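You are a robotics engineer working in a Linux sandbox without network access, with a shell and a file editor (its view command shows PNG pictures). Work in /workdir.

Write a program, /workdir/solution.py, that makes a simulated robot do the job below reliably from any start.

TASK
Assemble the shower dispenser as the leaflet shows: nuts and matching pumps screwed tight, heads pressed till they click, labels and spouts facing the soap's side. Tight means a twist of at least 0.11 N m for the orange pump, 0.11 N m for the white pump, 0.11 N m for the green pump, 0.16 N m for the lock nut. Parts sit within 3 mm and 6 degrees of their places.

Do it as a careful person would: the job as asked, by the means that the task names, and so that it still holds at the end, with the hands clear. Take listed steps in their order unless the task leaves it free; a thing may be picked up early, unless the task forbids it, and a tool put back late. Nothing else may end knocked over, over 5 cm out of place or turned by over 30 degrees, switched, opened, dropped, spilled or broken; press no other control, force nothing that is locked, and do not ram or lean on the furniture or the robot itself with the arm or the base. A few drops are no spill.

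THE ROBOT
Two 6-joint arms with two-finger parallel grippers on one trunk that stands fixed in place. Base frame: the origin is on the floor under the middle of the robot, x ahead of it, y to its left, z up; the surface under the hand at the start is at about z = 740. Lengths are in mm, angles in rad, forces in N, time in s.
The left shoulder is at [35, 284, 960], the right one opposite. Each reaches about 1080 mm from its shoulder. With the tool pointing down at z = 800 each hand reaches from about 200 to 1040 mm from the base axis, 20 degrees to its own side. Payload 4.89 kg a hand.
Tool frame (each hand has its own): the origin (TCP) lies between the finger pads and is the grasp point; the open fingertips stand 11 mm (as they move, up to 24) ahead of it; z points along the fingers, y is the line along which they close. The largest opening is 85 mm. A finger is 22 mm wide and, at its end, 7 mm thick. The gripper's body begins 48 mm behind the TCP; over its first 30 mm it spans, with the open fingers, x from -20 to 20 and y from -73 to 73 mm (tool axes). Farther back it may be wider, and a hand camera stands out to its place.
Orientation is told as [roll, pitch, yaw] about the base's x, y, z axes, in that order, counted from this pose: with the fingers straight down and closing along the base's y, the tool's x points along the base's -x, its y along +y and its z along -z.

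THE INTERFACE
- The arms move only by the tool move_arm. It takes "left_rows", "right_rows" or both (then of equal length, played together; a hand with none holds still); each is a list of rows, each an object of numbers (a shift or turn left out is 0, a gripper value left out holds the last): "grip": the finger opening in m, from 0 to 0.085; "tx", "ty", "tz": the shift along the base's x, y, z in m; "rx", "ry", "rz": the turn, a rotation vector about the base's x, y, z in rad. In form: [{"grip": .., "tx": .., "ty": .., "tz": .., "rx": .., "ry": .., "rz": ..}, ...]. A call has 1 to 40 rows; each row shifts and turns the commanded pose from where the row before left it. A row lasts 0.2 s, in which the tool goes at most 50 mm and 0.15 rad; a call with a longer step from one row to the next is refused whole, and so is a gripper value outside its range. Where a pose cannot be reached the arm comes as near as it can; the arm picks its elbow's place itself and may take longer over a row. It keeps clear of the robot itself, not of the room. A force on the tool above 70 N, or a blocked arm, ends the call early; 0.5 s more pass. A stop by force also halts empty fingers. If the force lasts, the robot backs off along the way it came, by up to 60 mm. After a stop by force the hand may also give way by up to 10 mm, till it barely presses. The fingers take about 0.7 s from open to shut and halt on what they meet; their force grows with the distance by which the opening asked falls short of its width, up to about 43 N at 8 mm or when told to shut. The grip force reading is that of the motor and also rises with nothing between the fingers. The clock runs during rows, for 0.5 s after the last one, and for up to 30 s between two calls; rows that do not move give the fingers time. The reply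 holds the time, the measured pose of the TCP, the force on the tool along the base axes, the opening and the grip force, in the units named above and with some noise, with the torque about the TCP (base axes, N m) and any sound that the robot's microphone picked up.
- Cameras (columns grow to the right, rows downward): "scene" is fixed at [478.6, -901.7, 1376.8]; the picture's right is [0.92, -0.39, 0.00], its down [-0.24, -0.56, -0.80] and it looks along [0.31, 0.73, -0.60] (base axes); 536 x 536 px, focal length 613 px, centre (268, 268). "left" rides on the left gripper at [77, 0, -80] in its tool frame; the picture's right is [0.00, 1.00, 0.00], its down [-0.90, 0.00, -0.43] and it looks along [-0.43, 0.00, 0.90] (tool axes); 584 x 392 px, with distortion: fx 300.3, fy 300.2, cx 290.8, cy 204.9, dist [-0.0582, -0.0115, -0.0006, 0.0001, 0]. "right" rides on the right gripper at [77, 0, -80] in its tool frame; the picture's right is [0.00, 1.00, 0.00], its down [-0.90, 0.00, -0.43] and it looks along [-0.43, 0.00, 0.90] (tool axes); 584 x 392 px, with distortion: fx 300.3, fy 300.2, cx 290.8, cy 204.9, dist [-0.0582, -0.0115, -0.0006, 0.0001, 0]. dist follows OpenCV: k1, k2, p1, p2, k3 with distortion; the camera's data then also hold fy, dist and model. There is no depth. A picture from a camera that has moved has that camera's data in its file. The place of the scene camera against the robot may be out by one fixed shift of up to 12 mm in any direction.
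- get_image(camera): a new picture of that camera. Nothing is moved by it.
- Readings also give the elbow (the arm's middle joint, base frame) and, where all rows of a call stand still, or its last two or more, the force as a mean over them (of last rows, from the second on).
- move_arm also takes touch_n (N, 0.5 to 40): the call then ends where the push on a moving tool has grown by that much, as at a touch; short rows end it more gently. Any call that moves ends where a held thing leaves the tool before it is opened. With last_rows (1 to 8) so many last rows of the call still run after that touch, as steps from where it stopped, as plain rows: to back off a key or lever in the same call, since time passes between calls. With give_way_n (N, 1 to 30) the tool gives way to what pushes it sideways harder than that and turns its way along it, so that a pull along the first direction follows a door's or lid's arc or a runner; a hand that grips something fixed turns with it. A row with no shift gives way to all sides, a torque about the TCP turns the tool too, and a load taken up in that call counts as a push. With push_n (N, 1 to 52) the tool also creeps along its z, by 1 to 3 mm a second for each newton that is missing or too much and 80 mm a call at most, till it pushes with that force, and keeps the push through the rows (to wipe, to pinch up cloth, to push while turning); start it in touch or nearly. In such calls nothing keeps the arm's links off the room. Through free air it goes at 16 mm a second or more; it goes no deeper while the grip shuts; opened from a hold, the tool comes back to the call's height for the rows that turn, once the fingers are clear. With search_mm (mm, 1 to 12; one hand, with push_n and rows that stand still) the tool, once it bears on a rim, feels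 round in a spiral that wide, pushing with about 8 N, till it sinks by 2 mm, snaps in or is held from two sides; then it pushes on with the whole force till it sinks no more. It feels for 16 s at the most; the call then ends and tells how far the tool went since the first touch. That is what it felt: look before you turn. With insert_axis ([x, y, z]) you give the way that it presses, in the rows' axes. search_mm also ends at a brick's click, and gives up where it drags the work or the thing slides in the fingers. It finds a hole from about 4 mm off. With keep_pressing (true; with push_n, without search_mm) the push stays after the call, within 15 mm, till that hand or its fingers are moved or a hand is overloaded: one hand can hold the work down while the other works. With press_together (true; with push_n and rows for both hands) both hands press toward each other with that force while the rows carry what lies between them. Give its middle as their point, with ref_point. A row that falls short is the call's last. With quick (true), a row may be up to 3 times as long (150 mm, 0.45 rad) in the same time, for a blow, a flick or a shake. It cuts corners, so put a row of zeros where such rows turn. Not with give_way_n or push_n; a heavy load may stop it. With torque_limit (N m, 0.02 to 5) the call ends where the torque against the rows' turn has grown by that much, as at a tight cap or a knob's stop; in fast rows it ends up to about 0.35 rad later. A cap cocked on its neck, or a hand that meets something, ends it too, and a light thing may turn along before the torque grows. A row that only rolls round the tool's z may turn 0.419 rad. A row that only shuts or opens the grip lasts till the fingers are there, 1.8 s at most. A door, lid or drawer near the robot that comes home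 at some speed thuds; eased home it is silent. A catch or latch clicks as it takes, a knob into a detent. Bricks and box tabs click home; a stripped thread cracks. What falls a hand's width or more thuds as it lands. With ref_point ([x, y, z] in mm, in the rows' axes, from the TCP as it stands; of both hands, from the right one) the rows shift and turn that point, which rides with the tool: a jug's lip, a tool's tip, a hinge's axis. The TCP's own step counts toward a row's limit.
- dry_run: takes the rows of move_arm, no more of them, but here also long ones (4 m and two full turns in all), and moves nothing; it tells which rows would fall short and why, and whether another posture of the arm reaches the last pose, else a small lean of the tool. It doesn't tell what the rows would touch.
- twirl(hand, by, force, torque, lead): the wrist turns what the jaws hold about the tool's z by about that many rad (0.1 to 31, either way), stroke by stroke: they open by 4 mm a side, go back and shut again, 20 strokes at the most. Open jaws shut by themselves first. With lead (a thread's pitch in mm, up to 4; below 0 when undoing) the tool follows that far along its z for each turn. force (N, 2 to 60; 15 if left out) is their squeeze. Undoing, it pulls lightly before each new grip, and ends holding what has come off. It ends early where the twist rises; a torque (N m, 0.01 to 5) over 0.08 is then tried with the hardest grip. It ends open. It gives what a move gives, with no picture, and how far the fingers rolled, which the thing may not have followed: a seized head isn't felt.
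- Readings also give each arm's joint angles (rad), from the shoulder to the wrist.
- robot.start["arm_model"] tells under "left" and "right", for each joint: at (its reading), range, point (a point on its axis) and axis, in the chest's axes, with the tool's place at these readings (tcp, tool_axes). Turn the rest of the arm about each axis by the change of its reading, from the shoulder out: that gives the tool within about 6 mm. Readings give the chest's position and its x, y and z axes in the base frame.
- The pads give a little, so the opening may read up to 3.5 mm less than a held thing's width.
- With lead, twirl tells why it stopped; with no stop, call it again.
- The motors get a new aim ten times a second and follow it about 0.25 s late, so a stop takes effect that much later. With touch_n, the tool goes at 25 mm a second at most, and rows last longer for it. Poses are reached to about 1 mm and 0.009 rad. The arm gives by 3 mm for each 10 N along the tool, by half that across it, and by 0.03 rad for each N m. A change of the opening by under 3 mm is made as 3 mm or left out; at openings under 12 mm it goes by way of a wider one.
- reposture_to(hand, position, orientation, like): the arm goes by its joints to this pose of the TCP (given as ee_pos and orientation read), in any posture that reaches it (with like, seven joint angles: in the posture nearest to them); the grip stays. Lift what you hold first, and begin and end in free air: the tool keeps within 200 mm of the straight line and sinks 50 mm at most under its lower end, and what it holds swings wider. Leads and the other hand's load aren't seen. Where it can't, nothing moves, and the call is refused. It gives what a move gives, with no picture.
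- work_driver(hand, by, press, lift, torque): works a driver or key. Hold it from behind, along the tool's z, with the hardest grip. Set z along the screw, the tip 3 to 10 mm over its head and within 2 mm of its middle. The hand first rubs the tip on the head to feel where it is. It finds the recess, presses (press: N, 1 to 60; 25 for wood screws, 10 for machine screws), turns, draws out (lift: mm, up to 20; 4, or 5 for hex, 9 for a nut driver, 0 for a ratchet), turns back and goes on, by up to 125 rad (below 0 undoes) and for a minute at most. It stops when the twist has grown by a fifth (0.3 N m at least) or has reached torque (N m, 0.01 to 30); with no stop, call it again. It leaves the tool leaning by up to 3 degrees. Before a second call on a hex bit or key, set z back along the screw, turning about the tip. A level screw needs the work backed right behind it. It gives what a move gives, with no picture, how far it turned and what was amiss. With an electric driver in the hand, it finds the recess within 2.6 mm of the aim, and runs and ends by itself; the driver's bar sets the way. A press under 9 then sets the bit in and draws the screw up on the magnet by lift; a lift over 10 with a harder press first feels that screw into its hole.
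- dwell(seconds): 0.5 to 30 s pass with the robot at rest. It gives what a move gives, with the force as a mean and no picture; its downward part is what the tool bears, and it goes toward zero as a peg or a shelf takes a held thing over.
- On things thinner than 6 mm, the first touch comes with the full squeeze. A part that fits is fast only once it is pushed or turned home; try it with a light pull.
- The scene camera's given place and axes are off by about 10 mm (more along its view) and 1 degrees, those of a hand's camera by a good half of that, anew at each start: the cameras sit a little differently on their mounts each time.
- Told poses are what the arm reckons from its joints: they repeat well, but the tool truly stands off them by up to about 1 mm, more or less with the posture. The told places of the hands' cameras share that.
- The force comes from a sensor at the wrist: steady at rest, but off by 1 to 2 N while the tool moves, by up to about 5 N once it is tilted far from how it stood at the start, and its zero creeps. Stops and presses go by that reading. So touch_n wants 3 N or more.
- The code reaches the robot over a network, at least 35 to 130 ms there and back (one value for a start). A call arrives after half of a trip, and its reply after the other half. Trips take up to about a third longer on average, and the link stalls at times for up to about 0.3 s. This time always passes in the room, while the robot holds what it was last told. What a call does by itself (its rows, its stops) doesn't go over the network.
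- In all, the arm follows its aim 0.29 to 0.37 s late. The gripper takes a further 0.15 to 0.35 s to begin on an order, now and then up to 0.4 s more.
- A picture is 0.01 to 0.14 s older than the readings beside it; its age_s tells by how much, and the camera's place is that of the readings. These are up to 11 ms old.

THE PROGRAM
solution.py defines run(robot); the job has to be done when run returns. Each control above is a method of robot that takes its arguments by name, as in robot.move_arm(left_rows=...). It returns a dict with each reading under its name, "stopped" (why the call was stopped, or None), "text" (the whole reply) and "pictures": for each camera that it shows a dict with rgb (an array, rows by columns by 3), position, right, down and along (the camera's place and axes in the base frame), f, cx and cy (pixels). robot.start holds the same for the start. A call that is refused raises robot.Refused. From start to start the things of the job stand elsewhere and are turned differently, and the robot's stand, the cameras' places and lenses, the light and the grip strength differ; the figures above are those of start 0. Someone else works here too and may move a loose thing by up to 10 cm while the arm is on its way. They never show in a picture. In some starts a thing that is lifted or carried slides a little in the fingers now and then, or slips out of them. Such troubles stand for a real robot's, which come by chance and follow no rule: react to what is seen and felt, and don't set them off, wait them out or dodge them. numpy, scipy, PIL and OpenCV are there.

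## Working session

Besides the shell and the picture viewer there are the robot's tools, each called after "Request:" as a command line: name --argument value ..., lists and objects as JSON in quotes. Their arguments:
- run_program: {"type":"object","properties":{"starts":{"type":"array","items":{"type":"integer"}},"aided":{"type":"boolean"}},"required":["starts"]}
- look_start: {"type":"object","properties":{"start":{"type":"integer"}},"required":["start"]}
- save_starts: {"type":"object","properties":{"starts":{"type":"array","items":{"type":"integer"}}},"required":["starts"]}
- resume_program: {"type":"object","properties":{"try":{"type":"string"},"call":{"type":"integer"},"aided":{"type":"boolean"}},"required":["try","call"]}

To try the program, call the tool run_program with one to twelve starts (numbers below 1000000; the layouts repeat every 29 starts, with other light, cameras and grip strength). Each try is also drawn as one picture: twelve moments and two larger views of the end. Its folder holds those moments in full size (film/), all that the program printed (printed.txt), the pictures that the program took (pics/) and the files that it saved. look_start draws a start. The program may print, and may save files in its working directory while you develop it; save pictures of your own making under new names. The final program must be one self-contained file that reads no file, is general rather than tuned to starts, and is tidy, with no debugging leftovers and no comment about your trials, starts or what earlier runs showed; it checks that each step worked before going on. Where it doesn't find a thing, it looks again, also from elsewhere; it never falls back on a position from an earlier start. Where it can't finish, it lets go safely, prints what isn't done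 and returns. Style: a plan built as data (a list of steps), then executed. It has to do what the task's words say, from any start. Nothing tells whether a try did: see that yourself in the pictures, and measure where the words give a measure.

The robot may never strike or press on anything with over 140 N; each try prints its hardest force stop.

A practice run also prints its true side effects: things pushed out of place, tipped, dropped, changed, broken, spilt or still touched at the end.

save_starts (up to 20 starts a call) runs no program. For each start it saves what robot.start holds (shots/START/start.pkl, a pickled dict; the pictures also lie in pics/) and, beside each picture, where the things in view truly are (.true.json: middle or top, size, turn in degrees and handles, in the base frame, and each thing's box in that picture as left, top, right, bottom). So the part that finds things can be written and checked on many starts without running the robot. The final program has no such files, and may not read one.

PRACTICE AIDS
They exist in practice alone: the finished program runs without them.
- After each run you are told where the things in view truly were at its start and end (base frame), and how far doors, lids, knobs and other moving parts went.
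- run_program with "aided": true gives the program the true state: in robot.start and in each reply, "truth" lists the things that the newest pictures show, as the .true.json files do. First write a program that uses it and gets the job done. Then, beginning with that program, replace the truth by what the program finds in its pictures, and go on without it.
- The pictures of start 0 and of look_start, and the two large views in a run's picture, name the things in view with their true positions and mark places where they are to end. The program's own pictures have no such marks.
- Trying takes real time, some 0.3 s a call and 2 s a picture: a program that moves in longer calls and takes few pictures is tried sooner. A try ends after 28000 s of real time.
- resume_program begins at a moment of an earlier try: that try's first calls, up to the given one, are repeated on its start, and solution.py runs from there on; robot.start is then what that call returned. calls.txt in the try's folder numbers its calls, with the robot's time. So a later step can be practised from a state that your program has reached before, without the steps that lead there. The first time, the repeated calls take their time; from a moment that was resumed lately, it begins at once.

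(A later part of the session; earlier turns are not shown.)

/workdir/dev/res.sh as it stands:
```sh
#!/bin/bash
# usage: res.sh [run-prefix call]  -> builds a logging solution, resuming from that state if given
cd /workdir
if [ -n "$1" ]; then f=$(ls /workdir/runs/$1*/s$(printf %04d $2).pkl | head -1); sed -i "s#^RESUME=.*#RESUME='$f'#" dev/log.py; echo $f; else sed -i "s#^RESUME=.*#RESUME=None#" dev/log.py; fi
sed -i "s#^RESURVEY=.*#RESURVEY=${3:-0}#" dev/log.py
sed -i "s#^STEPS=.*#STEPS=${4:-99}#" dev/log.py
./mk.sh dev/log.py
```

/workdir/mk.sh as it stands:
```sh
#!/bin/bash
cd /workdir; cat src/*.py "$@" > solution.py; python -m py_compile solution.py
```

```bash
cd /workdir; cat src/h_hand.py src/i_plan.py
```

```text
# ---------------------------------------------------------------- the hands

CAMERA = np.array([77.0, 0.0, -80.0])  # in the tool frame


def gripper_spheres(opening):
    """Spheres (x, y, z, radius) in the tool frame that cover fingers, knuckles, body and camera."""
    inner, tip = opening / 2, fingertip(opening)
    half = [(x * (0.85 if z < 5 else 1), inner + 3.5, tip - z, 3.6)
            for x in (-7.5, -2.5, 2.5, 7.5) for z in (3.6, 8.5, 15, 22, 29, 36)]
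    half += [(0, inner + 7, tip - 14, 7), (0, inner + 8, tip - 24, 8), (0, inner + 10, tip - 34, 10),
             (0, inner + 14, tip - 46, 17), (0, 45 + inner / 4, -64, 23), (0, 26, -68, 23), (0, 44, -90, 25)]
    middle = [(0, 0, -69, 22), (0, 0, -105, 44), (0, 0, -135, 44), (-42, 0, -104, 27), (-42, 0, -128, 27),
              (85, 0, -92, 30), (58, 0, -112, 20)]
    return np.array(half + [(x, -y, z, r) for x, y, z, r in half] + middle)


class Link:
    """The robot, with the newest value of each of its readings."""

    def __init__(self, robot):
        self.robot, self.readings = robot, dict(robot.start)

    def call(self, control, **arguments):
        try:
            reply = getattr(self.robot, control)(**arguments)
        except self.robot.Refused as refusal:
            raise Failed(f"{control} was refused: {refusal}") from refusal
        self.readings.update(reply)
        return reply


class Load:
    """A thing in the fingers."""

    def __init__(self, thing, grasp, hold, view):
        self.thing, self.grasp = thing, grasp
        self.origin = thing.pose if thing.seat is None else None  # where it lay on the table
        self.hold = self.first_hold = hold  # its pose in the tool frame
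        self.first_seen = self.seen(view, hold)[0]
        self.slid = False

    def seen(self, view, guess):
        """The pose in the tool frame at which the thing shows, and how well."""
        kind, frame = self.thing.kind, view.tool @ shift(z=fingertip(view.opening) - 6)
        pose, share = fit_edges(kind.shape, view.tool @ guess, [view], (2, 0.3, 2, 0.005, 0.05, kind.swivel), (), frame)
        return inverse(view.tool) @ pose, share

    def follow(self, view):
        """Notes a slide in the fingers, by comparing the thing with how it showed at first."""
        guess = view.tool @ self.hold @ inverse(self.first_hold) @ self.first_seen
        fits = {sag: self.seen(view, inverse(view.tool) @ shift(z=-sag) @ guess) for sag in range(0, 25, 6)}
        seen, share = fits[max(fits, key=lambda sag: fits[sag][1] - 0.15 * bool(sag))]
        apart = edges_apart(view, self.thing.kind.shape, view.tool @ self.first_seen, view.tool @ seen)
        self.slid = apart > self.thing.kind.shimmer or share < 0.45
        note("  seen", self.thing.kind.name, (seen - self.first_seen)[:3, 3].round(2), rotation_between(self.first_seen, seen).round(3), round(share, 2), "apart", round(apart, 2), "SLID" * bool(self.slid))
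        self.hold = seen @ inverse(self.first_seen) @ self.first_hold if self.slid else self.first_hold


class Hand:
    def __init__(self, link, name):
        self.link, self.name = link, name
        self.side = 1 if name == "left" else -1
        self.arm = Kinematics(link.readings["arm_model"][name], np.array(link.readings["chest position"]))
        self.mount = np.eye(4)  # the error of the camera's told place on the hand
        self.aim = self.pose  # the commanded pose, from which rows count
        self.load = None
        self.snags = []  # poses at which the arm met something

    @property
    def pose(self):
        pose = shift(*self.link.readings[self.name + "_ee_pos"])
        angles = self.link.readings[self.name + "_orientation"]
        pose[:3, :3] = Rotation.from_euler("xyz", angles).as_matrix() @ DOWN[:3, :3]
        return pose

    @property
    def opening(self):
        return float(np.clip(self.link.readings[self.name + "_gripper_width"], 0, 86))

    @property
    def force(self):
        return np.array(self.link.readings[self.name + "_wrist_force"])

    def spheres(self, poses, opening):
        """Spheres that cover hand and arm at each of these poses, and which poses are within reach."""
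        poses = np.asarray(poses).reshape(-1, 4, 4)
        joints, fine = self.arm.joints(poses)
        centres, radii = self.arm.bulk(joints)
        arm = np.concatenate([centres, np.broadcast_to(radii[:, None] + 8, (*centres.shape[:2], 1))], 2)
        return np.concatenate([carry_spheres(poses, gripper_spheres(opening)), arm], 1), fine

    def rows(self, rows, **options):
        """Plays these rows and returns the last reply, which tells if they were stopped."""
        for first in range(0, len(rows), 40):
            reply = self.link.call("move_arm", **{self.name + "_rows": rows[first:first + 40]}, **options)
            if reply["stopped"]:
                break
        astray = distance(self.aim, self.pose) > 3 or np.linalg.norm(rotation_between(self.aim, self.pose)) > 0.03
        if reply["stopped"] or astray:
            self.aim = self.pose
        load = self.load
        if load and ("left the tool" in str(reply["stopped"]) or self.opening < load.grasp.width - 7):
            load.thing.last, self.load = self.pose @ load.hold, None
            raise Failed(f"the {load.thing.kind.name} slipped out of the fingers")
        return reply

    def follow(self, poses, grip=None, rest=2, **options):
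        """Goes through these poses, a row each, and stays for `rest` rows."""
        rows = []
        for pose in poses:
            step = np.r_[(pose - self.aim)[:3, 3] / 1000, rotation_between(self.aim, pose)]
            rows.append(dict(zip(("tx", "ty", "tz", "rx", "ry", "rz"), step.tolist())))
            self.aim = pose
        rows += [{"tz": 0.0}] * rest
        if grip is not None:
            rows[0] = {**rows[0], "grip": grip / 1000}
        return self.rows(rows, **options)

    def move(self, poses, grip=None, rest=2):
        """Goes through these poses in free air."""
        reply = self.follow(poses, grip, rest)
        if reply["stopped"]:
            self.snags.append(self.pose)
            raise Failed(reply["stopped"])
        self.aim = between(self.aim, self.pose, 0.3)

    def feel(self, goal, force, step=5.0):
        """Goes straight toward the goal till something pushes back with that force. Tells if something did."""
        start = self.aim
        reply = self.follow(line(start, goal, step), rest=0, touch_n=force)
        if reply["stopped"] and "row's line" in reply["stopped"]:
            way = (goal - start)[:3, 3]
            self.aim = between(start, goal, (self.pose - start)[:3, 3] @ way / (way @ way))
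        note("feel", reply["stopped"] and reply["stopped"][:60], (self.pose - goal)[:3, 3].round(2), self.force)
        return bool(reply["stopped"])

    def search(self, force, width):
        """Feels round for an opening below the held thing and presses it in."""
        reply = self.rows([{"tz": 0.0}] * 3, push_n=force, search_mm=width, insert_axis=[0, 0, -1])
        note("search", [v for k, v in reply.items() if "first touch" in k], (reply["stopped"] or "")[30:70], self.force)
        self.aim = self.pose

    def twirl(self, by, torque, lead):
        """Screws what is between the fingers down. Returns why that stopped early, or None."""
        reply = self.link.call("twirl", hand=self.name, by=by, force=15, torque=torque, lead=lead)
        self.aim = self.pose
        return reply["stopped"]

    def roll(self, angle, torque):
        """Rolls the tool till it meets this torque."""
        self.follow(line(self.aim, self.aim @ turn(z=angle), angle=0.02), torque_limit=torque)

    def grip(self, opening):
        return self.rows([{"grip": min(opening, OPEN) / 1000}])

    def click(self, forces):
        """Pushes harder and harder, unless the fingers slide. Tells if something snapped in."""
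        start = self.pose
        for force in forces:
            heard = str(self.rows([{"tz": 0.0}] * 4, push_n=force).get("heard"))
            note("push", force, self.pose[:3, 3], round(distance(start, self.pose), 1), self.force, heard)
            self.aim = self.pose
            if "snap" in heard or distance(start, self.pose) > 7:
                break
        return "snap" in heard

    def look(self):
        """A new view. A thing in the fingers is measured in it and then masked out."""
        picture = self.link.call("get_image", camera=self.name)["pictures"][self.name]
        view = View(picture, self.pose, self.opening, self.mount)
        if self.load:
            self.load.follow(view)
            view.free &= ~view.cover(self.load.thing.kind.shape.solids, view.tool @ self.load.hold)
        return view


# ---------------------------------------------------------------- choosing paths and grasps

STANDOFF = 65.0  # from how far the fingers go straight at a thing
RISE = 25.0  # how far a thing is lifted straight up
SNAG = 20.0  # the added cost of a grasp like one with which the hand has met something


def route(world, hand, goal, opening, room):
    """The lowest clear path to the goal: out, up, across and down. None if there is none, or too little room there."""
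    start, arm, load = hand.aim, hand.arm, hand.load

    def carried(poses):
        return carry_spheres(np.array(poses) @ load.hold, load.thing.kind.shape.spheres)

    def gaps(poses):
        spheres, fine = hand.spheres(poses, hand.opening)
        if load or opening:
            spheres = np.concatenate([spheres, carried(poses) if load else carry_spheres(poses, gripper_spheres(opening))], 1)
        return np.where(fine, np.minimum(world.gaps(spheres), heights(spheres)), -np.inf)

    def hooks(poses):
        """Whether a point of the load would pass through a thin wall."""
        close = [start] + [step for pair in zip([start] + poses, poses) for step in line(*pair, 2.5)]
        each = world.gaps(carried(close)[..., None, :])
        return (each < each[0].clip(max=0) - 1).any()

    def climb(pose, level):
        return [arm.within_reach(step) for step in line(pose, shift(z=max(level - pose[2, 3], 0)) @ pose, 15)]

    ends = gaps([arm.within_reach(start), goal])
    if ends[1] < room:
        return None
    if len(line(start, goal, 10)) == 1:
        return [goal]
    least_up, least_down = np.minimum(ends - 1, 3)
    sideways = [turn(z=angle)[:3, 0] * far for far in (50, 25, 75) for angle in np.radians(range(0, 360, 30))]
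    for aside in [np.zeros(3), -50 * start[:3, 2], *sideways, -120 * start[:3, 2]]:
        out = line(start, shift(*aside) @ start, 10) if aside.any() else [arm.within_reach(start)]
        for rise in (0, 30, 60, 90, 120, 160, 200, 260):
            level = min(start[2, 3], goal[2, 3]) + rise
            up, down = out + climb(out[-1], level), [goal] + climb(goal, level)
            if gaps(up).min() <= least_up or load and hooks(up):
                break
            across = arm.sweep(up[-1], down[-1])
            if gaps(up[-1:] + across).min() > 18 and gaps(down).min() > least_down:
                return up + up[-1:] + across + down[::-1]
    return None


def tool_pose(x, y, z, yaw=0.0, pitch=0.0):
    return shift(x, y, z) @ turn(z=yaw) @ turn(y=pitch) @ DOWN


def vantages(world, point, outward):
    """Poses of the tool from which its camera sees the point on a face that looks this way, the best first."""
    found = []
    for away, yaw, pitch in itertools.product((210, 290), np.radians(range(0, 360, 30)), (-0.3, 0, 0.3, 0.6)):
        camera = tool_pose(*point, yaw, pitch) @ shift(*-away * unit([-0.35, 0, 0.94]))
        facing = unit(camera[:3, 3] - point) @ outward
        if facing > 0.3 and unhidden(camera[:3, 3], np.array([point]), world.bodies())[0]:
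            found.append((away / 500 + abs(facing - 0.65), camera @ shift(*-CAMERA)))
    return [pose for _, pose in sorted(found, key=lambda pair: pair[0])]


@dataclass(eq=False)
class Way:
    """Which hand takes a thing how, and to which pose."""
    hand: Hand
    grasp: Grasp
    goal: np.ndarray


def possible(costs):
    return bool(np.isfinite(costs).any())


def cheapest(hands, thing, costs, poses):
    """The way that costs least, or None."""
    pose, hand, grasp = np.unravel_index(costs.argmin(), costs.shape)
    return Way(hands[hand], thing.kind.grasps[grasp], poses[pose]) if possible(costs) else None


def tilts_of(poses):
    return np.arccos(np.clip(-poses[..., 2, 2], -1, 1))


def alike(kind, pose):
    return np.array([pose @ turn(z=2 * np.pi * step / kind.turns) for step in range(kind.turns)])


def grasp_costs(world, hands, thing, poses, rise, least_room, most_tilt, wanted=True):
    """What it costs to hold the thing, by pose, hand and grasp; infinite where it can't be done.

    The hand needs room to come straight at the thing, to close or open, and to rise with it.
    """
    grasps = thing.kind.grasps
    tools = np.array(poses)[:, None] @ np.array([grasp.pose for grasp in grasps])
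    widths = np.array([grasp.width for grasp in grasps])
    costs = np.full((len(poses), len(hands), len(grasps)), np.inf)
    wanted = np.broadcast_to(wanted, costs.shape)
    for (number, hand), sample in itertools.product(enumerate(hands), {g.width: g for g in grasps}.values()):
        chosen = wanted[:, number] & (widths == sample.width) & (tilts_of(tools) < most_tilt)
        chosen &= abs(tools[..., 2, 1]) < 0.6
        room = np.full(chosen.shape, np.inf)
        stations = [(shift(z=up) @ tools, sample.width) for up in (0, rise, rise / 2)]
        stations += [(tools @ shift(z=-back), sample.wide) for back in np.linspace(0, STANDOFF, 4)]
        for station, opening in stations:
            if chosen.any():
                spheres, fine = hand.spheres(station[chosen], opening)
                fine &= heights(spheres) > 1.2
                gaps = np.full(len(fine), -1.0)
                gaps[fine] = world.gaps(spheres[fine], thing)
                room[chosen] = np.minimum(room[chosen], gaps)
                chosen &= room > least_room
        roll = hand.arm.joints(tools[chosen])[0][:, 5]
        costs[:, number][chosen] = tilts_of(tools[chosen]) ** 2 + 0.01 * roll ** 2 + 2 / (0.5 + room[chosen])
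    for number, hand in enumerate(hands):
        for snag in hand.snags:
            apart = np.linalg.norm((tools - snag)[..., :3, 2:], axis=-2)
            costs[:, number] += SNAG * (apart < (0.15, 150)).all(-1)
    return costs + [grasp.cost for grasp in grasps]


def taking_costs(world, hands, thing):
    """The costs of taking the thing from where it lies. Nothing may lie over it."""
    lifted = np.array([shift(z=up) @ thing.pose for up in np.linspace(0, RISE, 6)])
    gaps = world.gaps(carry_spheres(lifted, thing.kind.shape.spheres), thing)
    free = thing.seat is not None or gaps.min() > min(gaps[0] - 2.5, 3)
    return grasp_costs(world, hands, thing, [thing.pose], RISE, 0.3, 1.1, free)


def pinch(skin, tips):
    """The grasps, in the base frame, with the fingertips at this pose; none unless opposite points meet the pads."""
    x, y, z = carry(inverse(tips), skin).T
    inside, padded = (abs(x) < 11.5) & (z < 0), (abs(x) < 9) & (z < -1.2) & (z > -30)
    if not padded.any() or z[inside].min() < -50:
        return []
    low, high = y[inside].min(), y[inside].max()
    ends = [np.c_[x, z][padded & (abs(y - end) < 0.8)][:150] for end in (low, high)]
    width, skew = 2 * round((high - low) / 2), cdist(*ends).min(initial=np.inf) / (high - low + 1)
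    if not 12 < width < 76 or skew > 0.4:
        return []
    tool = tips @ shift(y=(low + high) / 2, z=-fingertip(width))
    lever = np.linalg.norm(ends[0].mean(0) - (x.mean(), z.mean()))
    return [Grasp(tool @ turn(z=roll), width, 8 * skew + 0.05 * (lever + width), False) for roll in (0, np.pi)]


def pinches(world, hands, thing):
    """The best ways to get hold of a thing that lies anyhow, if loose things are left out. They only serve to shift it."""
    shape, random = thing.kind.shape, np.random.default_rng(0)
    skin = carry(thing.pose, shape.middle + random.permutation(shape.skin(int(200 * shape.radii.max()), random)[0]))
    grasps = []
    for _ in range(12000):
        yaw, tilt, lean = random.uniform(-1, 1, 3) * (np.pi, 0.9, 0.35)
        spot = (thing.middle + random.choice(skin)) / 2
        tips = shift(*spot) @ turn(z=yaw) @ turn(y=tilt) @ turn(x=lean * random.integers(2)) @ DOWN @ shift(z=7)
        tips[2, 3] = max(tips[2, 3], TABLE + 1.7 + abs(tips[2, :2]) @ (11, 22))
        grasps += [replace(grasp, pose=inverse(thing.pose) @ grasp.pose) for grasp in pinch(skin, tips)]
    pinched = replace(thing, kind=replace(thing.kind, grasps=grasps))
    costs = taking_costs(world.changed(without=[thing, *world.loose()]), hands, pinched).min((0, 1)) if grasps else []
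    return [grasps[number] for number in np.argsort(costs)[:300]]


def seating_costs(world, hands, thing, seat):
    """The costs of setting the thing on each of the poses that are as good as this seat."""
    kind = thing.kind
    poses = shift(z=kind.perch + kind.drop) @ alike(kind, seat)
    return grasp_costs(world, hands, thing, poses, kind.entry, 0.3, kind.lean, [grasp.seats for grasp in kind.grasps])


def upright_way(world, hands, thing):
    """The best way to hold a mounted thing along its axis."""
    poses = alike(thing.kind, thing.pose)
    return cheapest(hands, thing, grasp_costs(world, hands, thing, poses, 0, 0.3, 0.02), poses)


def free_spots(world, hands, thing):
    """Places on the table with room round them, those first that both hands reach with ease."""
    hull = ConvexHull(world.table)
    axes = [np.arange(low, high, 20) for low, high in zip(hull.min_bound, hull.max_bound)]
    spots = np.stack(np.meshgrid(*axes), -1).reshape(-1, 2)
    spots = spots[(spots @ hull.equations[:, :2].T + hull.equations[:, 2]).max(1) < -25]
    radius = thing.kind.shape.high[1] + 20
    room = world.gaps(np.array([[(x, y, TABLE + z, radius) for z in (10, 60)] for x, y in spots]), thing)
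    reach = np.max([np.linalg.norm(spots - hand.arm.base[:2], axis=1) for hand in hands], 0)
    chosen = []
    for spot in spots[room > 0][np.argsort((reach - 4 * room)[room > 0])]:
        if all(np.linalg.norm(spot - other) > 35 for other in chosen):
            chosen.append(spot)
    return chosen[:30]


def resting_poses(world, hands, thing, rest):
    """For each free place, the poses in which the thing can lie so there. The bar's first rest is on its stand."""
    kind, stands = thing.kind, world.named("bar rest")
    if kind.name == "bar" and rest is kind.rests[0]:
        places = [alike(kind, stand.pose @ rest) for stand in stands
                  if thing.pose is None or distance(thing.pose, stand.pose @ rest) > 10]
    else:
        turned = np.array([turn(z=np.radians(yaw)) @ rest @ turn(z=np.radians(roll))
                           for yaw in range(0, 360, 30) for roll in (QUARTERS if kind.labelled and rest[2, 3] else (0,))])
        places, stands = [shift(*spot, TABLE) @ turned for spot in free_spots(world, hands, thing)], []
    places = (poses[world.gaps(carry_spheres(poses, kind.shape.spheres), thing, *stands) > (4 if stands else 15)]
              for poses in places)
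    return (poses for poses in places if len(poses))


def stopover(world, hands, thing, taking, onward=None, rests=()):
    """A way to a free place from which the thing can be taken on.

    `taking` and `onward` are the costs of each hand and grasp before and after the stopover.
    What can't be stood up at once is laid down so that it can be stood up from there.
    """
    onward = np.zeros(taking.shape) if onward is None else onward
    for rest in (rests or thing.kind.rests) if possible(taking) else ():
        for poses in resting_poses(world, hands, thing, rest):
            halting = grasp_costs(world, hands, thing, poses, RISE, 4, 1.1, np.isfinite(taking) | np.isfinite(onward))
            way = cheapest(hands, thing, taking + halting + (halting + onward).min((1, 2), keepdims=True), poses)
            if way:
                return way
        onward = np.array([0 if tilts_of(grasp.pose) < 0.8 else np.inf for grasp in thing.kind.grasps])
    return None


def room_between(first, second):
    """How far two grippers keep from each other while one takes over what the other holds."""
    def swept(grasp, opening):
        backs = [grasp.pose @ shift(z=-back) for back in (0, 12, 30)]
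        return np.vstack([*carry_spheres(grasp.pose, gripper_spheres(grasp.width)), *carry_spheres(backs, gripper_spheres(opening))])

    one, other = swept(first, first.loose), swept(second, second.wide)
    return (cdist(one[:, :3], other[:, :3]) - one[:, 3:] - other[:, 3]).min()


def handover(world, hands, thing, taking):
    """A way to take the thing to a place in the air, and one for the other hand to take it there by its top; or None."""
    grasps = thing.kind.grasps
    places = np.array([shift(*spot, TABLE + up) @ turn(y=-pitch) for up in (180, 260, 340)
                       for spot in free_spots(world, hands, thing)[:4] for pitch in (0.3, 0.7, 1.1)]).reshape(-1, 4, 4)

    def swings(hand, grasp, poses):
        """How far the wrist swings at most to come at the thing in each pose; infinite where it has no room."""
        tools = (poses @ grasp.pose)[:, None] @ [shift(z=-back * STANDOFF) for back in range(3)]
        spheres, fine = hand.spheres(tools, grasp.wide)
        fine &= np.minimum(world.gaps(spheres), heights(spheres)) > 20
        return np.where(fine, abs(hand.arm.joints(tools)[0][:, 4]), np.inf).reshape(-1, 3).max(1)

    for index in np.argsort(taking, None)[:np.isfinite(taking).sum()]:
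        giver, taker = hands[::-1] if index // len(grasps) else hands
        first = grasps[index % len(grasps)]
        tops = [grasp for grasp in grasps if tilts_of(grasp.pose) < 0.8 and first.pose[:3, 2] @ grasp.pose[:3, 2] > -0.75]
        tops.sort(key=lambda grasp: -first.pose[:3, 2] @ grasp.pose[:3, 2])
        for second in itertools.islice((grasp for grasp in tops if room_between(first, grasp) > 4), 4):
            across, up = unit(giver.side * (second.pose - first.pose)[:3, 2]), -unit((first.pose + second.pose)[:3, 2])
            poses = places @ turn(*Rotation.from_matrix([np.cross(across, up), across, up]).as_rotvec())
            costs = np.maximum(swings(giver, first, poses), swings(taker, second, poses))
            if (costs < 1.1).any():
                return Way(giver, first, poses[costs.argmin()]), Way(taker, second, poses[costs.argmin()])
    return None


def fewest(things, enough):
    """The first smallest set of up to two of these things that is enough, or None."""
    sets = (group for size in range(3) for group in itertools.combinations(things, size))
    return next((list(group) for group in sets if enough(group)), None)


def hinderers(world, thing, point, costs):
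    """The loose things round the point that have to go for the costs to be finite; None if that won't help."""
    near = sorted((other for other in world.loose() if other is not thing and np.linalg.norm(other.middle - point) < 200),
                  key=lambda other: np.linalg.norm(other.middle - point))
    if not possible(costs(world.changed(without=near))):
        return None
    return fewest(near, lambda group: possible(costs(world.changed(without=group))))
```

```bash
cd /workdir; sed -n 1,290p src/k_job.py
```

```text
# ---------------------------------------------------------------- moving and looking

def note(*words):
    pass


# Poses from which a hand looks over its half of the table: x, y outward from that half's middle, z, yaw, pitch.
TOUR = ((700, 200, 1040, 0, 0), (820, 180, 1040, 0, -0.15), (720, 0, 1040, 0.8, 0), (620, 0, 1000, 0, -0.35),
        (740, 0, 1060, 0, 0.3), (700, -200, 1040, 0, 0), (800, -200, 1040, -0.3, -0.15), (720, 0, 1040, -0.8, 0),
        (780, 0, 1010, -1.7, 0), (880, -200, 1040, -2.45, 0), (900, -20, 1040, -2.45, 0), (900, 170, 1040, -2.45, 0))
HALVES = {"left": 150.0, "right": -360.0}
LABELLED = 0.65  # the evidence above which a side bears the label


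class Lookout:
    """Moves the hands about and keeps track of where things are."""

    def __init__(self, robot):
        link = Link(robot)
        self.hands = [Hand(link, name) for name in HANDS]
        self.world = World([Thing(KINDS[name]) for name in INVENTORY])
        self.tours = 0

    def park(self, hand):
        goal = tool_pose(430, hand.side * 560, 1120)
        if distance(hand.pose, goal) > 20:
            path = route(self.world, hand, goal, None, -1.0)
            if not path:
                raise Failed("the hand has no way back")
            hand.move(path)

    def visit(self, hand, goals, opening=None, room=8.0):
        """Goes to the first of these poses to which there is a clear path. Tells if there was one."""
        for goal in goals:
            path = route(self.world, hand, goal, opening, room)
            if path:
                for other in self.hands:
                    if other is not hand and not other.load:
                        self.park(other)
                hand.move(path, opening)
                return True
        return False

    def travel(self, hand, goal, opening=None):
        if not self.visit(hand, [goal], opening, room=-1.0):
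            raise Failed("there is no clear path")

    def look_down(self, hand, point, near, opening=None):
        """A view from straight above the point, the hand turned as in the pose `near`; none if it can't get there."""
        if hand.load and hand.load.thing.kind.labelled and tilts_of(near) > 0.3:
            return []  # an open bottle stays upright
        heading = np.arctan2(near[1, 1], near[0, 1]) - np.pi / 2
        over = tool_pose(*point, heading) @ shift(x=-CAMERA[0])
        goals = [hand.arm.within_reach(shift(z=up) @ over) for up in (80, 120, 160, 200)]
        return [hand.look()] if self.visit(hand, goals, opening) else []

    def look_at(self, hands, point, outward):
        """A view of a point on a face that looks this way; none if none of these hands gets there."""
        poses = vantages(self.world, point, outward)
        return next(([hand.look()] for hand in hands if self.visit(hand, poses)), [])

    def tour(self):
        """Views of the whole table, each time from other places. The first tour calibrates the cameras."""
        views, swing = [], np.sin(2.0 * self.tours)
        for hand in self.hands[::-1]:
            own = []
            for x, y, z, yaw, pitch in TOUR:
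                pose = tool_pose(x, HALVES[hand.name] + hand.side * y + 60 * swing, z, hand.side * yaw + 0.3 * swing, pitch)
                if self.visit(hand, [hand.arm.within_reach(shift(z=up) @ pose) for up in (0, 50)], OPEN):
                    own.append(hand.look())
            if not own:
                continue
            if not self.tours:
                hand.mount = calibrate(own)
                for view in own:
                    view.remount(hand.mount)
            wood = table_colour(own)
            for view in own:
                view.wood = wood
            views += own
        self.tours += 1
        return views

    def survey(self):
        """Looks over the table, and finds what is lost or no longer where it was."""
        world, views = self.world, self.tour()
        for thing in [thing for thing in world.placed() if thing.seat is None and thing.kind.name in INVENTORY]:
            others = world.bodies(thing)
            pose, share = thing.kind.fit(thing.pose, nearest(views, thing.kind.shape, thing.pose, others), 2.0, others)
            note("verify", thing.kind.name, (pose - thing.pose)[:3, 3].round(1), round(share, 2))
            if share > thing.kind.clear - 0.1:
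                world.place(thing, pose)
            else:
                world.lose(thing)
        lost = [thing for thing in world.things if thing.pose is None and thing.seat is None]
        self.find(lost, views)
        if any(thing.pose is None for thing in lost):
            views += self.tour()
            self.find(lost, views)
        for thing in lost:
            note("found", thing.kind.name, thing.pose is not None and (thing.pose[:3, 3].round(1), round(np.degrees(yaw_of(thing.pose)))))
            if thing.kind.labelled and thing.pose is not None:
                self.find_label(thing, views)

    def find(self, lost, views):
        world = self.world
        finder = Finder(views, world)
        finder.find([thing for thing in lost if thing is world.rack])
        if world.rack.pose is None:
            return
        if not world.table:
            finder.find(world.named("bar"))
            world.wall, world.side = finder.bounds()
            world.things += [Thing(KINDS["bar rest"], shift(*bar.pose[:2, 3], TABLE) @ turn(z=yaw_of(bar.pose)))
                             for bar in world.named("bar") if bar.pose is not None]
        finder.seats = [(step.part, world.rack.pose @ step.seat) for step in PLAN if not world.at(step.part, step.seat)]
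        finder.find(lost)
        world.table = world.table or [thing.pose[:2, 3] for thing in world.placed()]

    def find_label(self, bottle, views):
        """Turns the bottle's frame so that its label is toward -y."""
        bodies = self.world.bodies(bottle)
        evidence = label_evidence(bottle, views, bodies)
        for side in np.flatnonzero(np.isnan(evidence)):
            if np.isnan(evidence).sum() > 1 and not (evidence > LABELLED).any():
                face = bottle.pose @ turn(z=side * np.pi / 2)
                views = views + self.look_at(self.hands[::-1], carry(face, (0, -25, 50)), -face[:3, 1])
                evidence = label_evidence(bottle, views, bodies)
        note("label", bottle.kind.name, evidence.round(2))
        bottle.pose = bottle.pose @ turn(z=np.nan_to_num(evidence, nan=LABELLED).argmax() * np.pi / 2)

    def measure(self, thing, views, reach=4.0):
        """Fits the thing to these close views. It must be there in the newest one that would show it."""
        kind, others = thing.kind, self.world.bodies(thing)
        views = [view for view in views if in_sight(view, trace(view, kind.shape, thing.pose)[0], others).sum() > 30]
        if views:
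            pose = kind.fit(thing.pose, views, reach, others)[0]
            share = kind.fit(pose, views[-1:], 0.5, others)[1]
            note("measure", kind.name, len(views), (pose - thing.pose)[:3, 3].round(2), rotation_between(thing.pose, pose).round(3), round(share, 2))
            if share < kind.clear - 0.25:
                raise Failed(f"the {kind.name} is not where it was")
            self.world.place(thing, pose)


# ---------------------------------------------------------------- taking things and setting them down

class Handler(Lookout):
    """Takes things from the table and puts them back."""

    pull = 0  # how far the rack is about to be drawn toward the robot

    def close_in(self, thing, hand, grasp):
        """Measures the thing from near and shuts the fingers on it. Returns the tool's pose that was meant."""
        views = self.look_down(hand, thing.top, thing.pose @ grasp.pose, grasp.wide)
        self.travel(hand, thing.pose @ grasp.pose @ shift(z=-STANDOFF), grasp.wide)
        self.measure(thing if thing.seat is None else self.world.rack, views + [hand.look()])
        return self.shut_on(thing, hand, grasp, thing.pose @ grasp.pose)

    def shut_on(self, thing, hand, grasp, goal):
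        hand.move(line(hand.aim, goal @ shift(z=-STANDOFF / 2)))
        if hand.feel(goal, 8) and distance(hand.pose, goal) > 2.5:
            hand.snags.append(hand.pose)
            raise Failed(f"the fingers met something on their way round the {thing.kind.name}")
        hand.grip(grasp.width - 10)
        note("gripped", thing.kind.name, hand.opening, hand.force, (inverse(goal) @ hand.pose)[:3, 3].round(2))
        if hand.opening < grasp.width - 5:
            self.world.lose(thing)
        if abs(hand.opening - grasp.width + 1) > 4:
            raise Failed(f"the fingers missed the {thing.kind.name}")
        return goal

    def take(self, thing, way):
        hand, grasp = way.hand, way.grasp
        note("take", thing.kind.name, hand.name, "tilts", tilts_of(thing.pose @ grasp.pose).round(2), tilts_of(way.goal @ grasp.pose).round(2), "width", grasp.width, "to", way.goal[:3, 3].round())
        off = inverse(self.close_in(thing, hand, grasp)) @ hand.pose
        hold = inverse(grasp.pose @ shift(x=off[0, 3], z=off[2, 3]) @ turn(y=off[0, 2]))
        hand.load = Load(thing, grasp, hold, hand.look())
        rise = RISE if thing.seat is None else thing.kind.entry
        self.world.lose(thing)
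        hand.move([hand.arm.within_reach(pose) for pose in line(hand.aim, shift(z=rise) @ hand.aim, 8)], rest=0)

    def withdraw(self, hand, opening):
        """Opens the fingers and draws them straight back."""
        hand.load = None
        hand.grip(opening)
        hand.move([hand.arm.within_reach(pose) for pose in line(hand.aim, hand.aim @ shift(z=-STANDOFF), 15)])

    def set_down(self, hand, pose):
        load = hand.load
        self.travel(hand, hand.arm.within_reach(shift(z=RISE) @ pose @ inverse(load.hold)))
        hand.look()
        hand.move(line(hand.aim, shift(z=RISE - 5) @ pose @ inverse(load.hold)))
        sag = max((pose @ inverse(load.hold) - pose @ inverse(load.first_hold))[2, 3], 0)
        hand.feel(shift(z=-3 - sag) @ pose @ inverse(load.hold), 4, 3)
        load.thing.pose = pose
        self.withdraw(hand, load.grasp.loose)

    def clear(self, things, depth=0):
        """Sets these things aside."""
        if things is None or depth > 2:
            raise Failed("there is no room for the hand")
        for thing in things:
            self.set_aside(thing, self.free(thing, depth + 1))

    def free(self, thing, depth=0):
        """The costs of taking the thing, once what hinders that has been set aside."""
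        def costs(world):
            return taking_costs(world, self.hands, thing)

        things = hinderers(self.world, thing, thing.middle, costs)
        if things is None and thing.kind in KINDS.values():
            self.dislodge(thing, depth)
        self.clear(things, depth)
        return costs(self.world)

    def way_aside(self, thing, taking, onward=None, rests=()):
        return stopover(self.world.changed(more=self.foreseen(self.pull)), self.hands, thing, taking, onward, rests)

    def set_aside(self, thing, taking, onward=None):
        """Sets the thing on a free spot. What one hand can't stand up is turned over by both."""
        if way := thing.pose[2, 2] > -0.5 and self.way_aside(thing, taking, onward):
            self.take(thing, way)
            self.set_down(way.hand, way.goal)
        elif ways := handover(self.world, self.hands, thing, taking):
            self.turn_over(thing, *ways)
        else:
            self.dislodge(thing)

    def dislodge(self, thing, depth=0):
        """Pinches a thing that lies awkwardly and sets it on a free spot, where it has to be found anew."""
        kind = thing.kind
        as_it_lies = shift(*-thing.middle[:2], -carry(thing.pose, kind.shape.points)[:, 2].min()) @ thing.pose
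        if kind in KINDS.values():
            thing.kind = replace(kind, grasps=kind.grasps + pinches(self.world, self.hands, thing))
            try:
                taking = self.free(thing, depth)
                onward = taking[0] + SNAG
                onward[:, :len(kind.grasps)] = 0
                if way := self.way_aside(thing, taking, onward, kind.rests[:1]) or self.way_aside(thing, taking, onward, [as_it_lies]):
                    self.take(thing, way)
                    self.set_down(way.hand, way.goal)
                    self.world.lose(thing)
            finally:
                thing.kind = kind
        raise Failed(f"the {kind.name} lay awkwardly")

    def turn_over(self, thing, giving, way):
        giver, taker = giving.hand, way.hand
        self.take(thing, giving)
        self.travel(giver, giving.goal @ giving.grasp.pose)
        giver.look()
        goal = giver.pose @ giver.load.hold @ way.grasp.pose
        self.travel(taker, goal @ shift(z=-2 * STANDOFF), way.grasp.wide)
        self.shut_on(thing, taker, way.grasp, goal)
        thing.last = goal
        self.withdraw(giver, giving.grasp.loose)
        self.withdraw(giver, giving.grasp.loose)
        taker.load = Load(thing, way.grasp, inverse(way.grasp.pose), taker.look())
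        self.put_back(taker)

    def put_back(self, hand):
        """Sets what the hand holds down where it lay, or, if that has been tried, on a free spot."""
        load = hand.load
        pose, load.origin = load.origin, None
        if pose is None:
            held = [[other is hand and grasp is load.grasp for grasp in load.thing.kind.grasps] for other in self.hands]
            way = self.way_aside(load.thing, np.where(held, 0, np.inf))
            if way is None:
                raise Failed(f"there is no place to set the {load.thing.kind.name} down")
            pose = way.goal
        self.set_down(hand, pose)

    def foreseen(self, pull):
        """The rack along its way if it is drawn this far, and then the plan's parts as they will stand."""
        rack = self.world.rack
        way = line(rack.pose, shift(x=-pull) @ rack.pose)
        return ([Thing(rack.kind, pose, shift()) for pose in way]
                + [Thing(KINDS[step.part], way[-1] @ step.seat, step.seat) for step in PLAN if step.action != "draw"])

    def fetch(self, name, seat):
        """Takes a part of this name so that it can be seated, by way of a stopover if need be."""
        world, hands = self.world, self.hands
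        for _ in range(4):
            askew = world.at(name, seat)
            parts = [askew] if askew else [thing for thing in world.loose() if thing.kind.name == name]
            if not parts or world.rack.pose is None:
                raise Failed(f"no {name} or no rack is in sight")
            goal = world.rack.pose @ seat
```

```bash
cd /workdir; sed -n 291,560p src/k_job.py; cat dev/log.py
```

```text
            def seating(world):
                return seating_costs(world, hands, parts[0], goal)

            self.clear(hinderers(world, parts[0], goal[:3, 3], seating))
            onward = seating(world.changed(without=parts))
            takings = {thing: taking_costs(world, hands, thing) for thing in parts}
            thing = min(parts, key=lambda part: ((takings[part] + onward).min(), takings[part].min()))
            taking = self.free(thing)
            way = cheapest(hands, thing, taking + seating_costs(world, hands, thing, goal), alike(thing.kind, goal))
            if way:
                self.take(thing, way)
                return way
            self.set_aside(thing, taking, onward.min(0))
        raise Failed(f"the {name} can't be taken to its seat")

    def empty_hands(self):
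        """Puts back what the hands hold, and draws them out from between the things."""
        meeting = distance(*(hand.pose for hand in self.hands)) < 2 * STANDOFF
        for hand in sorted(self.hands, key=lambda hand: bool(hand.load)):
            if hand.load:
                self.put_back(hand)
            elif meeting or hand.pose[2, 3] < TABLE + TALLEST + FAR:
                self.withdraw(hand, hand.opening + 8)


# ---------------------------------------------------------------- the plan

@dataclass(eq=False)
class Step:
    action: str  # a method of Job
    part: str
    seat: np.ndarray  # the part's pose in the rack's frame when the step is done
    lead: float = 0.0  # of its thread
    torque: float = 0.0
    play: float = 4.0  # how far to the side the part may show; all but the soap are guided by their seats
    bed: str = None  # the part in which it lies loose

    def __str__(self):
        return f"{self.action} the {self.part} at x = {self.seat[0, 3]:.0f} mm of the rack"


POCKETS = tuple(zip(COLOURS, (-PITCH, 0.0, PITCH)))
PLAN = (*(Step("lay", colour + " bottle", shift(x, 0, FLOOR)) for colour, x in POCKETS),
        Step("lay", "bar", shift(0, 0, FLOOR + SHOULDER)),
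        Step("draw", "white bottle", shift(0, 0, FLOOR)),
        *(Step("screw", "nut", shift(x, 0, NUT_SEAT), lead=1.0, torque=0.22) for x in (-POST, POST)),
        *(Step("screw", colour + " pump", shift(x, 0, PUMP_SEAT), lead=3.6, torque=0.16) for colour, x in POCKETS),
        *(Step("press", "head", shift(x, 0, HEAD_SEAT)) for _, x in POCKETS),
        Step("lay", "dish", shift(0, TRAY, FLOOR)),
        Step("lay", "soap", shift(0, TRAY, SOAP_SEAT), play=1.8, bed="dish"))
ATTEMPTS = 8
HEIGHT_PLAY = 3.6  # how far above or below its seat a part may show
MOST_PULL = 98  # how far the rack may be drawn toward the robot
PUSHES = (15, 25, 35, 45, 52)  # the forces that are tried on a head
SLACK = 5  # how far the hand goes before the rack follows


class Job(Handler):
    """Carries out the plan's steps."""

    def make_room(self):
        """Sets aside what lies in the rack's way, and what the growing dispenser would hem in."""
        world, hands = self.world, self.hands
        if world.rack.pose is None:
            raise Failed("the rack is not in sight")
        foreseen = self.foreseen(self.pull)
        for thing in world.loose():
            last = max(number for number, part in enumerate(foreseen) if part.kind is thing.kind)
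            bare = world.changed(without=world.loose(), more=[thing])
            swept = self.pull and World(foreseen).gaps(carry_spheres(thing.pose, thing.kind.shape.spheres))[0] < 6
            hemmed = not possible(taking_costs(bare.changed(more=foreseen[:last]), hands, thing))
            if swept or hemmed and possible(taking_costs(bare, hands, thing)):
                self.set_aside(thing, self.free(thing))

    def buildable(self, pull):
        """Whether a hand gets to every open seat if the rack is drawn this far."""
        world = self.world
        built = world.changed(without=[thing for thing in world.things if thing.kind.grasps or thing is world.rack])
        for part in self.foreseen(pull):
            if part.kind.grasps and not world.at(part.kind.name, part.seat):
                if not possible(seating_costs(built, self.hands, part, part.pose)):
                    return False
            built.things.append(part)
        return True

    def draw(self, step):
        """If some seats are out of reach, draws the rack toward the robot by a part that stands in it."""
        world = self.world
        self.pull = next((pull for pull in range(0, MOST_PULL, 7) if self.buildable(pull - 7)), 0)
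        note("pull", self.pull)
        if self.pull:
            self.make_room()
            thing = world.at(step.part, step.seat)
            way = cheapest(self.hands, thing, grasp_costs(world, self.hands, thing, [thing.pose], 0, 0.3, 0.6), [thing.pose])
            if way is None:
                raise Failed("the rack can't be drawn nearer")
            start = self.close_in(thing, way.hand, way.grasp)
            way.hand.move(line(start, shift(x=-self.pull - SLACK) @ start, 4))
            world.place(world.rack, shift(x=-self.pull) @ world.rack.pose)
            self.pull = 0
            self.withdraw(way.hand, way.grasp.loose)
            self.measure(world.rack, [way.hand.look()])
            self.make_room()

    def bring(self, step):
        """Holds the step's part over its seat; one that slid on the way is taken anew. Returns way and views."""
        kind = KINDS[step.part]
        for regrips in range(3, -1, -1):
            way = self.fetch(step.part, step.seat)
            hand, load = way.hand, way.hand.load
            views = self.look_down(hand, way.goal[:3, 3] + UP * 10, way.goal @ inverse(load.hold))
            if not (load.slid and regrips):
                self.travel(hand, hand.arm.within_reach(shift(z=kind.perch + kind.entry) @ way.goal @ inverse(load.hold)))
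                views.append(hand.look())
            if not (load.slid and regrips):
                return way, views
            self.put_back(hand)

    def insert(self, step):
        """Sets the step's part on its seat, or on its thread or stem. Returns the way; the fingers still hold it."""
        world, kind = self.world, KINDS[step.part]
        way, views = self.bring(step)
        hand, load, known = way.hand, way.hand.load, world.rack.pose
        seat = shift(*step.seat[:3, 3]) @ turn(z=yaw_of(inverse(known) @ way.goal))
        self.measure(world.rack, views, 2.0)
        if distance(world.rack.pose, known) > 1.7:  # the load hides too much, and the fit has caught on other edges
            world.place(world.rack, known)
        home = world.rack.pose @ seat
        if kind.mate:
            home, share = fit_edges(kind.mate, home, views, (1, 1, 0, 0, 0, 0))
            note("mate", (home - world.rack.pose @ seat)[:3, 3].round(2), round(share, 2))
        goal, before = home @ inverse(load.hold), np.inf
        above = shift(z=kind.perch + kind.entry) @ goal
        hand.move(line(hand.aim, above, 10))
        while True:
            hand.feel(shift(z=goal[2, 3] - 3 - hand.aim[2, 3]) @ hand.aim, 4, 3)
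            note("lowered", (hand.pose - goal)[:3, 3].round(2))
            height = hand.pose[2, 3] - goal[2, 3]
            if height < kind.perch + max(kind.drop + 2, 3):
                world.mount(load.thing, shift(z=np.clip(height, 0, kind.perch)) @ inverse(world.rack.pose) @ home)
                hand.load = None
                return way
            if height > before - 2:
                hand.move(line(hand.aim, shift(z=above[2, 3] - hand.aim[2, 3]) @ hand.aim, 10))
                raise Failed(f"the {step.part} does not go in")
            before = height
            hand.search(8, 3)

    def hold_upright(self, step):
        """Gets the step's part onto its thread or stem, and the fingers round it from straight above."""
        world = self.world
        if not world.at(step.part, step.seat):
            way = self.insert(step)
            if tilts_of(way.hand.pose) < 0.03:
                return way
            self.withdraw(way.hand, way.grasp.loose)
        thing = world.at(step.part, step.seat)
        way = upright_way(world, self.hands, thing)
        if way is None:
            raise Failed(f"the {step.part} can't be gripped from above")
        world.mount(thing, inverse(world.rack.pose) @ way.goal)
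        self.close_in(thing, way.hand, way.grasp)
        way.hand.feel(shift(z=-9) @ way.hand.aim, 4, 2)
        return way

    def inspect(self, step, way):
        """Lets go of the step's part and checks, also from the front, that it sits on its seat."""
        world, hand, kind = self.world, way.hand, KINDS[step.part]
        thing, rack = world.at(step.part, step.seat), world.rack
        self.withdraw(hand, way.grasp.loose)
        front = carry(rack.pose @ step.seat, (0, kind.shape.low[1] - 3, kind.shape.high[2]))
        views = [hand.look()] + self.look_at([hand], front, -rack.pose[:3, 1])
        self.measure(rack, views, 2.0)
        spread = (1.5, 1.5, 2.5, kind.rock, kind.rock, max(0.05, 2 * kind.swivel) * (kind.turns < 3))
        home, others = shift(z=step.seat[2, 3] - thing.seat[2, 3]) @ thing.pose, world.bodies(thing)
        pose, share = max((fit_edges(kind.shape, shift(z=up) @ home, views, spread, others) for up in {0, kind.perch}),
                          key=lambda fit: fit[1])
        tipped = np.hypot(*pose[2, :2])
        if abs(pose - home)[2, 3] < HEIGHT_PLAY:
            pose = fit_edges(kind.shape, home, views, np.multiply(spread, (1, 1, 0, 0, 0, 1)), others)[0]
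        world.mount(thing, inverse(rack.pose) @ shift(*pose[:3, 3]) @ turn(z=yaw_of(pose)))
        note("inspect", step.part, len(views), (thing.seat - step.seat)[:3, 3].round(2), rotation_between(home, pose).round(3), round(share, 2), "tipped", round(tipped, 3))
        if share < kind.clear - 0.3:
            world.lose(thing)
            raise Failed(f"the {step.part} is not on its seat")
        if kind.labelled and label_evidence(thing, views, others)[0] < LABELLED / 2:
            self.find_label(thing, views)
            world.mount(thing, inverse(rack.pose) @ thing.pose)
        x, y, z = (thing.seat - step.seat)[:3, 3]
        askew = wrap(kind.turns * yaw_of(thing.seat)) / kind.turns if kind.turns < 3 else 0
        if np.hypot(x, y) > step.play or abs(z) > 1 or abs(askew) > 0.085 or tipped > 0.06:
            raise Failed(f"the {step.part} does not sit right")

    def lay(self, step):
        if step.bed:  # the part is to be near the middles of both its bed and its seat
            step = replace(step, seat=shift(*(self.world.at(step.bed, step.seat).seat - step.seat)[:2, 3] / 2) @ step.seat)
        self.inspect(step, self.insert(step))

    def screw(self, step):
        way = self.hold_upright(step)
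        hand, home = way.hand, (self.world.rack.pose @ step.seat @ way.grasp.pose)[2, 3]
        for _ in range(6):
            left = (hand.pose[2, 3] - home) / step.lead * 2 * np.pi
            stopped = hand.twirl(float(np.clip(left + 2, 6, 31)), step.torque, step.lead * bool(left > -2))
            note("twirled", round(hand.pose[2, 3] - home, 2))
            if stopped:
                break
        self.inspect(step, way)
        if "torque" not in str(stopped):
            raise Failed(f"the {step.part} is not screwed tight")

    def press(self, step):
        """Turns the spout to the front and presses the head home: in the fingers, and then level under their tips."""
        way = self.hold_upright(step)
        hand, askew = way.hand, yaw_of(self.world.at(step.part, step.seat).seat)
        if abs(askew) > 0.03:
            hand.roll(askew, 0.05)
        above = shift(z=20) @ hand.pose
        clicked = hand.click(PUSHES)
        self.withdraw(hand, way.grasp.loose)
        hand.grip(0)
        hand.move(line(hand.aim, above, 10))
        hand.feel(shift(z=-20) @ above, 4, 2)
        hand.click(PUSHES[:3] if clicked else PUSHES)
        self.inspect(step, way)

    def attempt(self, action, *arguments):
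        """Does this, and after a mishap looks round and does it again."""
        for number in range(ATTEMPTS):
            try:
                if number:
                    self.empty_hands()
                    self.survey()
                return action(*arguments)
            except Failed as failure:
                print(f"Mishap: {failure}")
        raise Failed("too many mishaps")

    def leave(self):
        """Lets go of everything and takes the hands out of the way."""
        for action in (self.empty_hands, *(partial(self.park, hand) for hand in self.hands)):
            try:
                action()
            except Failed as failure:
                print(f"Mishap: {failure}")


def run(robot):
    job, steps = Job(robot), list(PLAN)
    try:
        job.survey()
        job.attempt(job.make_room)
        while steps:
            job.attempt(getattr(job, steps[0].action), steps[0])
            steps.pop(0)
    except Exception as failure:
        print(f"Giving up ({failure}). Not done: {'; '.join(map(str, steps))}")
    job.leave()

import pickle,time,os
np.set_printoptions(suppress=True,linewidth=200,precision=2,legacy='1.25')
RESUME=None
STEPS=99
RESURVEY=0
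_S={'n':0}
def note(*w): print(f"[{_S['n']} {_S['job'].hands[0].link.readings['time_s']:.0f}s]",*w,flush=True)
_call=Link.call
def call(self,control,**a):
    _S['n']+=1
    r=_call(self,control,**a)
    if control not in('move_arm','get_image') or r.get('heard') or (r.get('stopped') and 'touch_n' not in a):
        h=a.get('hand') or [k for k in a if k.endswith('_rows')][0][:-5]
        note(control,{k:v for k,v in a.items() if not k.endswith('_rows')},'->',r[h+'_ee_pos'],r[h+'_orientation'],r[h+'_gripper_width'],{k:r[k] for k in ('heard','fingers rolled','strokes','stopped') if r.get(k)})
    if control=='get_image': self.pic=r['pictures'][a['camera']]
    return r
Link.call=call
_look=Hand.look
def look(self):
    v=_look(self);p=dict(self.link.pic);p['rgb']=cv2.imencode('.png',p['rgb'])[1]
    th=[(t.kind.name,t.pose) for t in _S['job'].world.placed()]+([(self.load.thing.kind.name,self.pose@self.load.hold)] if self.load else [])
    pickle.dump(dict(pic=p,tool=self.pose,opening=self.opening,mount=self.mount,hand=self.name,things=th),open(f"v{_S['n']:04d}.pkl",'wb'))
    return v
Hand.look=look
_init=Lookout.__init__
def init(self,robot):
    global PLAN_FROM
    _S['job']=self
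    if RESUME:
        st=pickle.load(open(RESUME,'rb'));robot.start.setdefault('arm_model',st['model']);_S['n']=st['n']
    _init(self,robot)
    if RESUME:
        self.world=World([Thing(KINDS[n],p,s) for n,p,s in st['things']],st['table'],st['wall'],st['side']);self.tours=st['tours'];_S['skip']=st['done']
        for h,m in zip(self.hands,st['mounts']): h.mount=m
        real=self.survey
        def once(): self.survey=real
        if not RESURVEY: self.survey=once
        else: _S['n']=RESURVEY
Lookout.__init__=init
_attempt=Job.attempt
def attempt(self,action,*a):
    _S['done']=_S.get('done',0)+1
    if not 0<_S['done']-_S.get('skip',0)<=STEPS: return
    W=self.world
    pickle.dump(dict(things=[(t.kind.name,t.pose,t.seat) for t in W.things],mounts=[h.mount for h in self.hands],wall=W.wall,side=W.side,table=W.table,tours=self.tours,n=_S['n'],done=_S['done']-1,model=self.hands[0].link.readings['arm_model']),open(f"s{_S['n']:04d}.pkl",'wb'))
    note('=====',action.__name__,*a)
    return _attempt(self,action,*a)
Job.attempt=attempt
_run=run
def run(robot):
    import contextlib,sys
    class T:
        def write(s,x):
            f.write(x);f.flush()
            if x.startswith(('Mishap','Giving','Not ','Done')): out.write(f"[{_S['n']}] {x}\n")
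        def flush(s): pass
    out=sys.stdout;f=open('log.txt','w');t0=time.time()
    with contextlib.redirect_stdout(T()): _run(robot)
    print(f"calls {_S['n']}, real {time.time()-t0:.0f}s, cpu {time.process_time():.0f}s")
```

```bash
cd /workdir; dev/res.sh; grep -n "^RESUME\|^STEPS\|^RESURVEY" solution.py
```

```text
2139:RESUME=None
2140:STEPS=99
2141:RESURVEY=0
```

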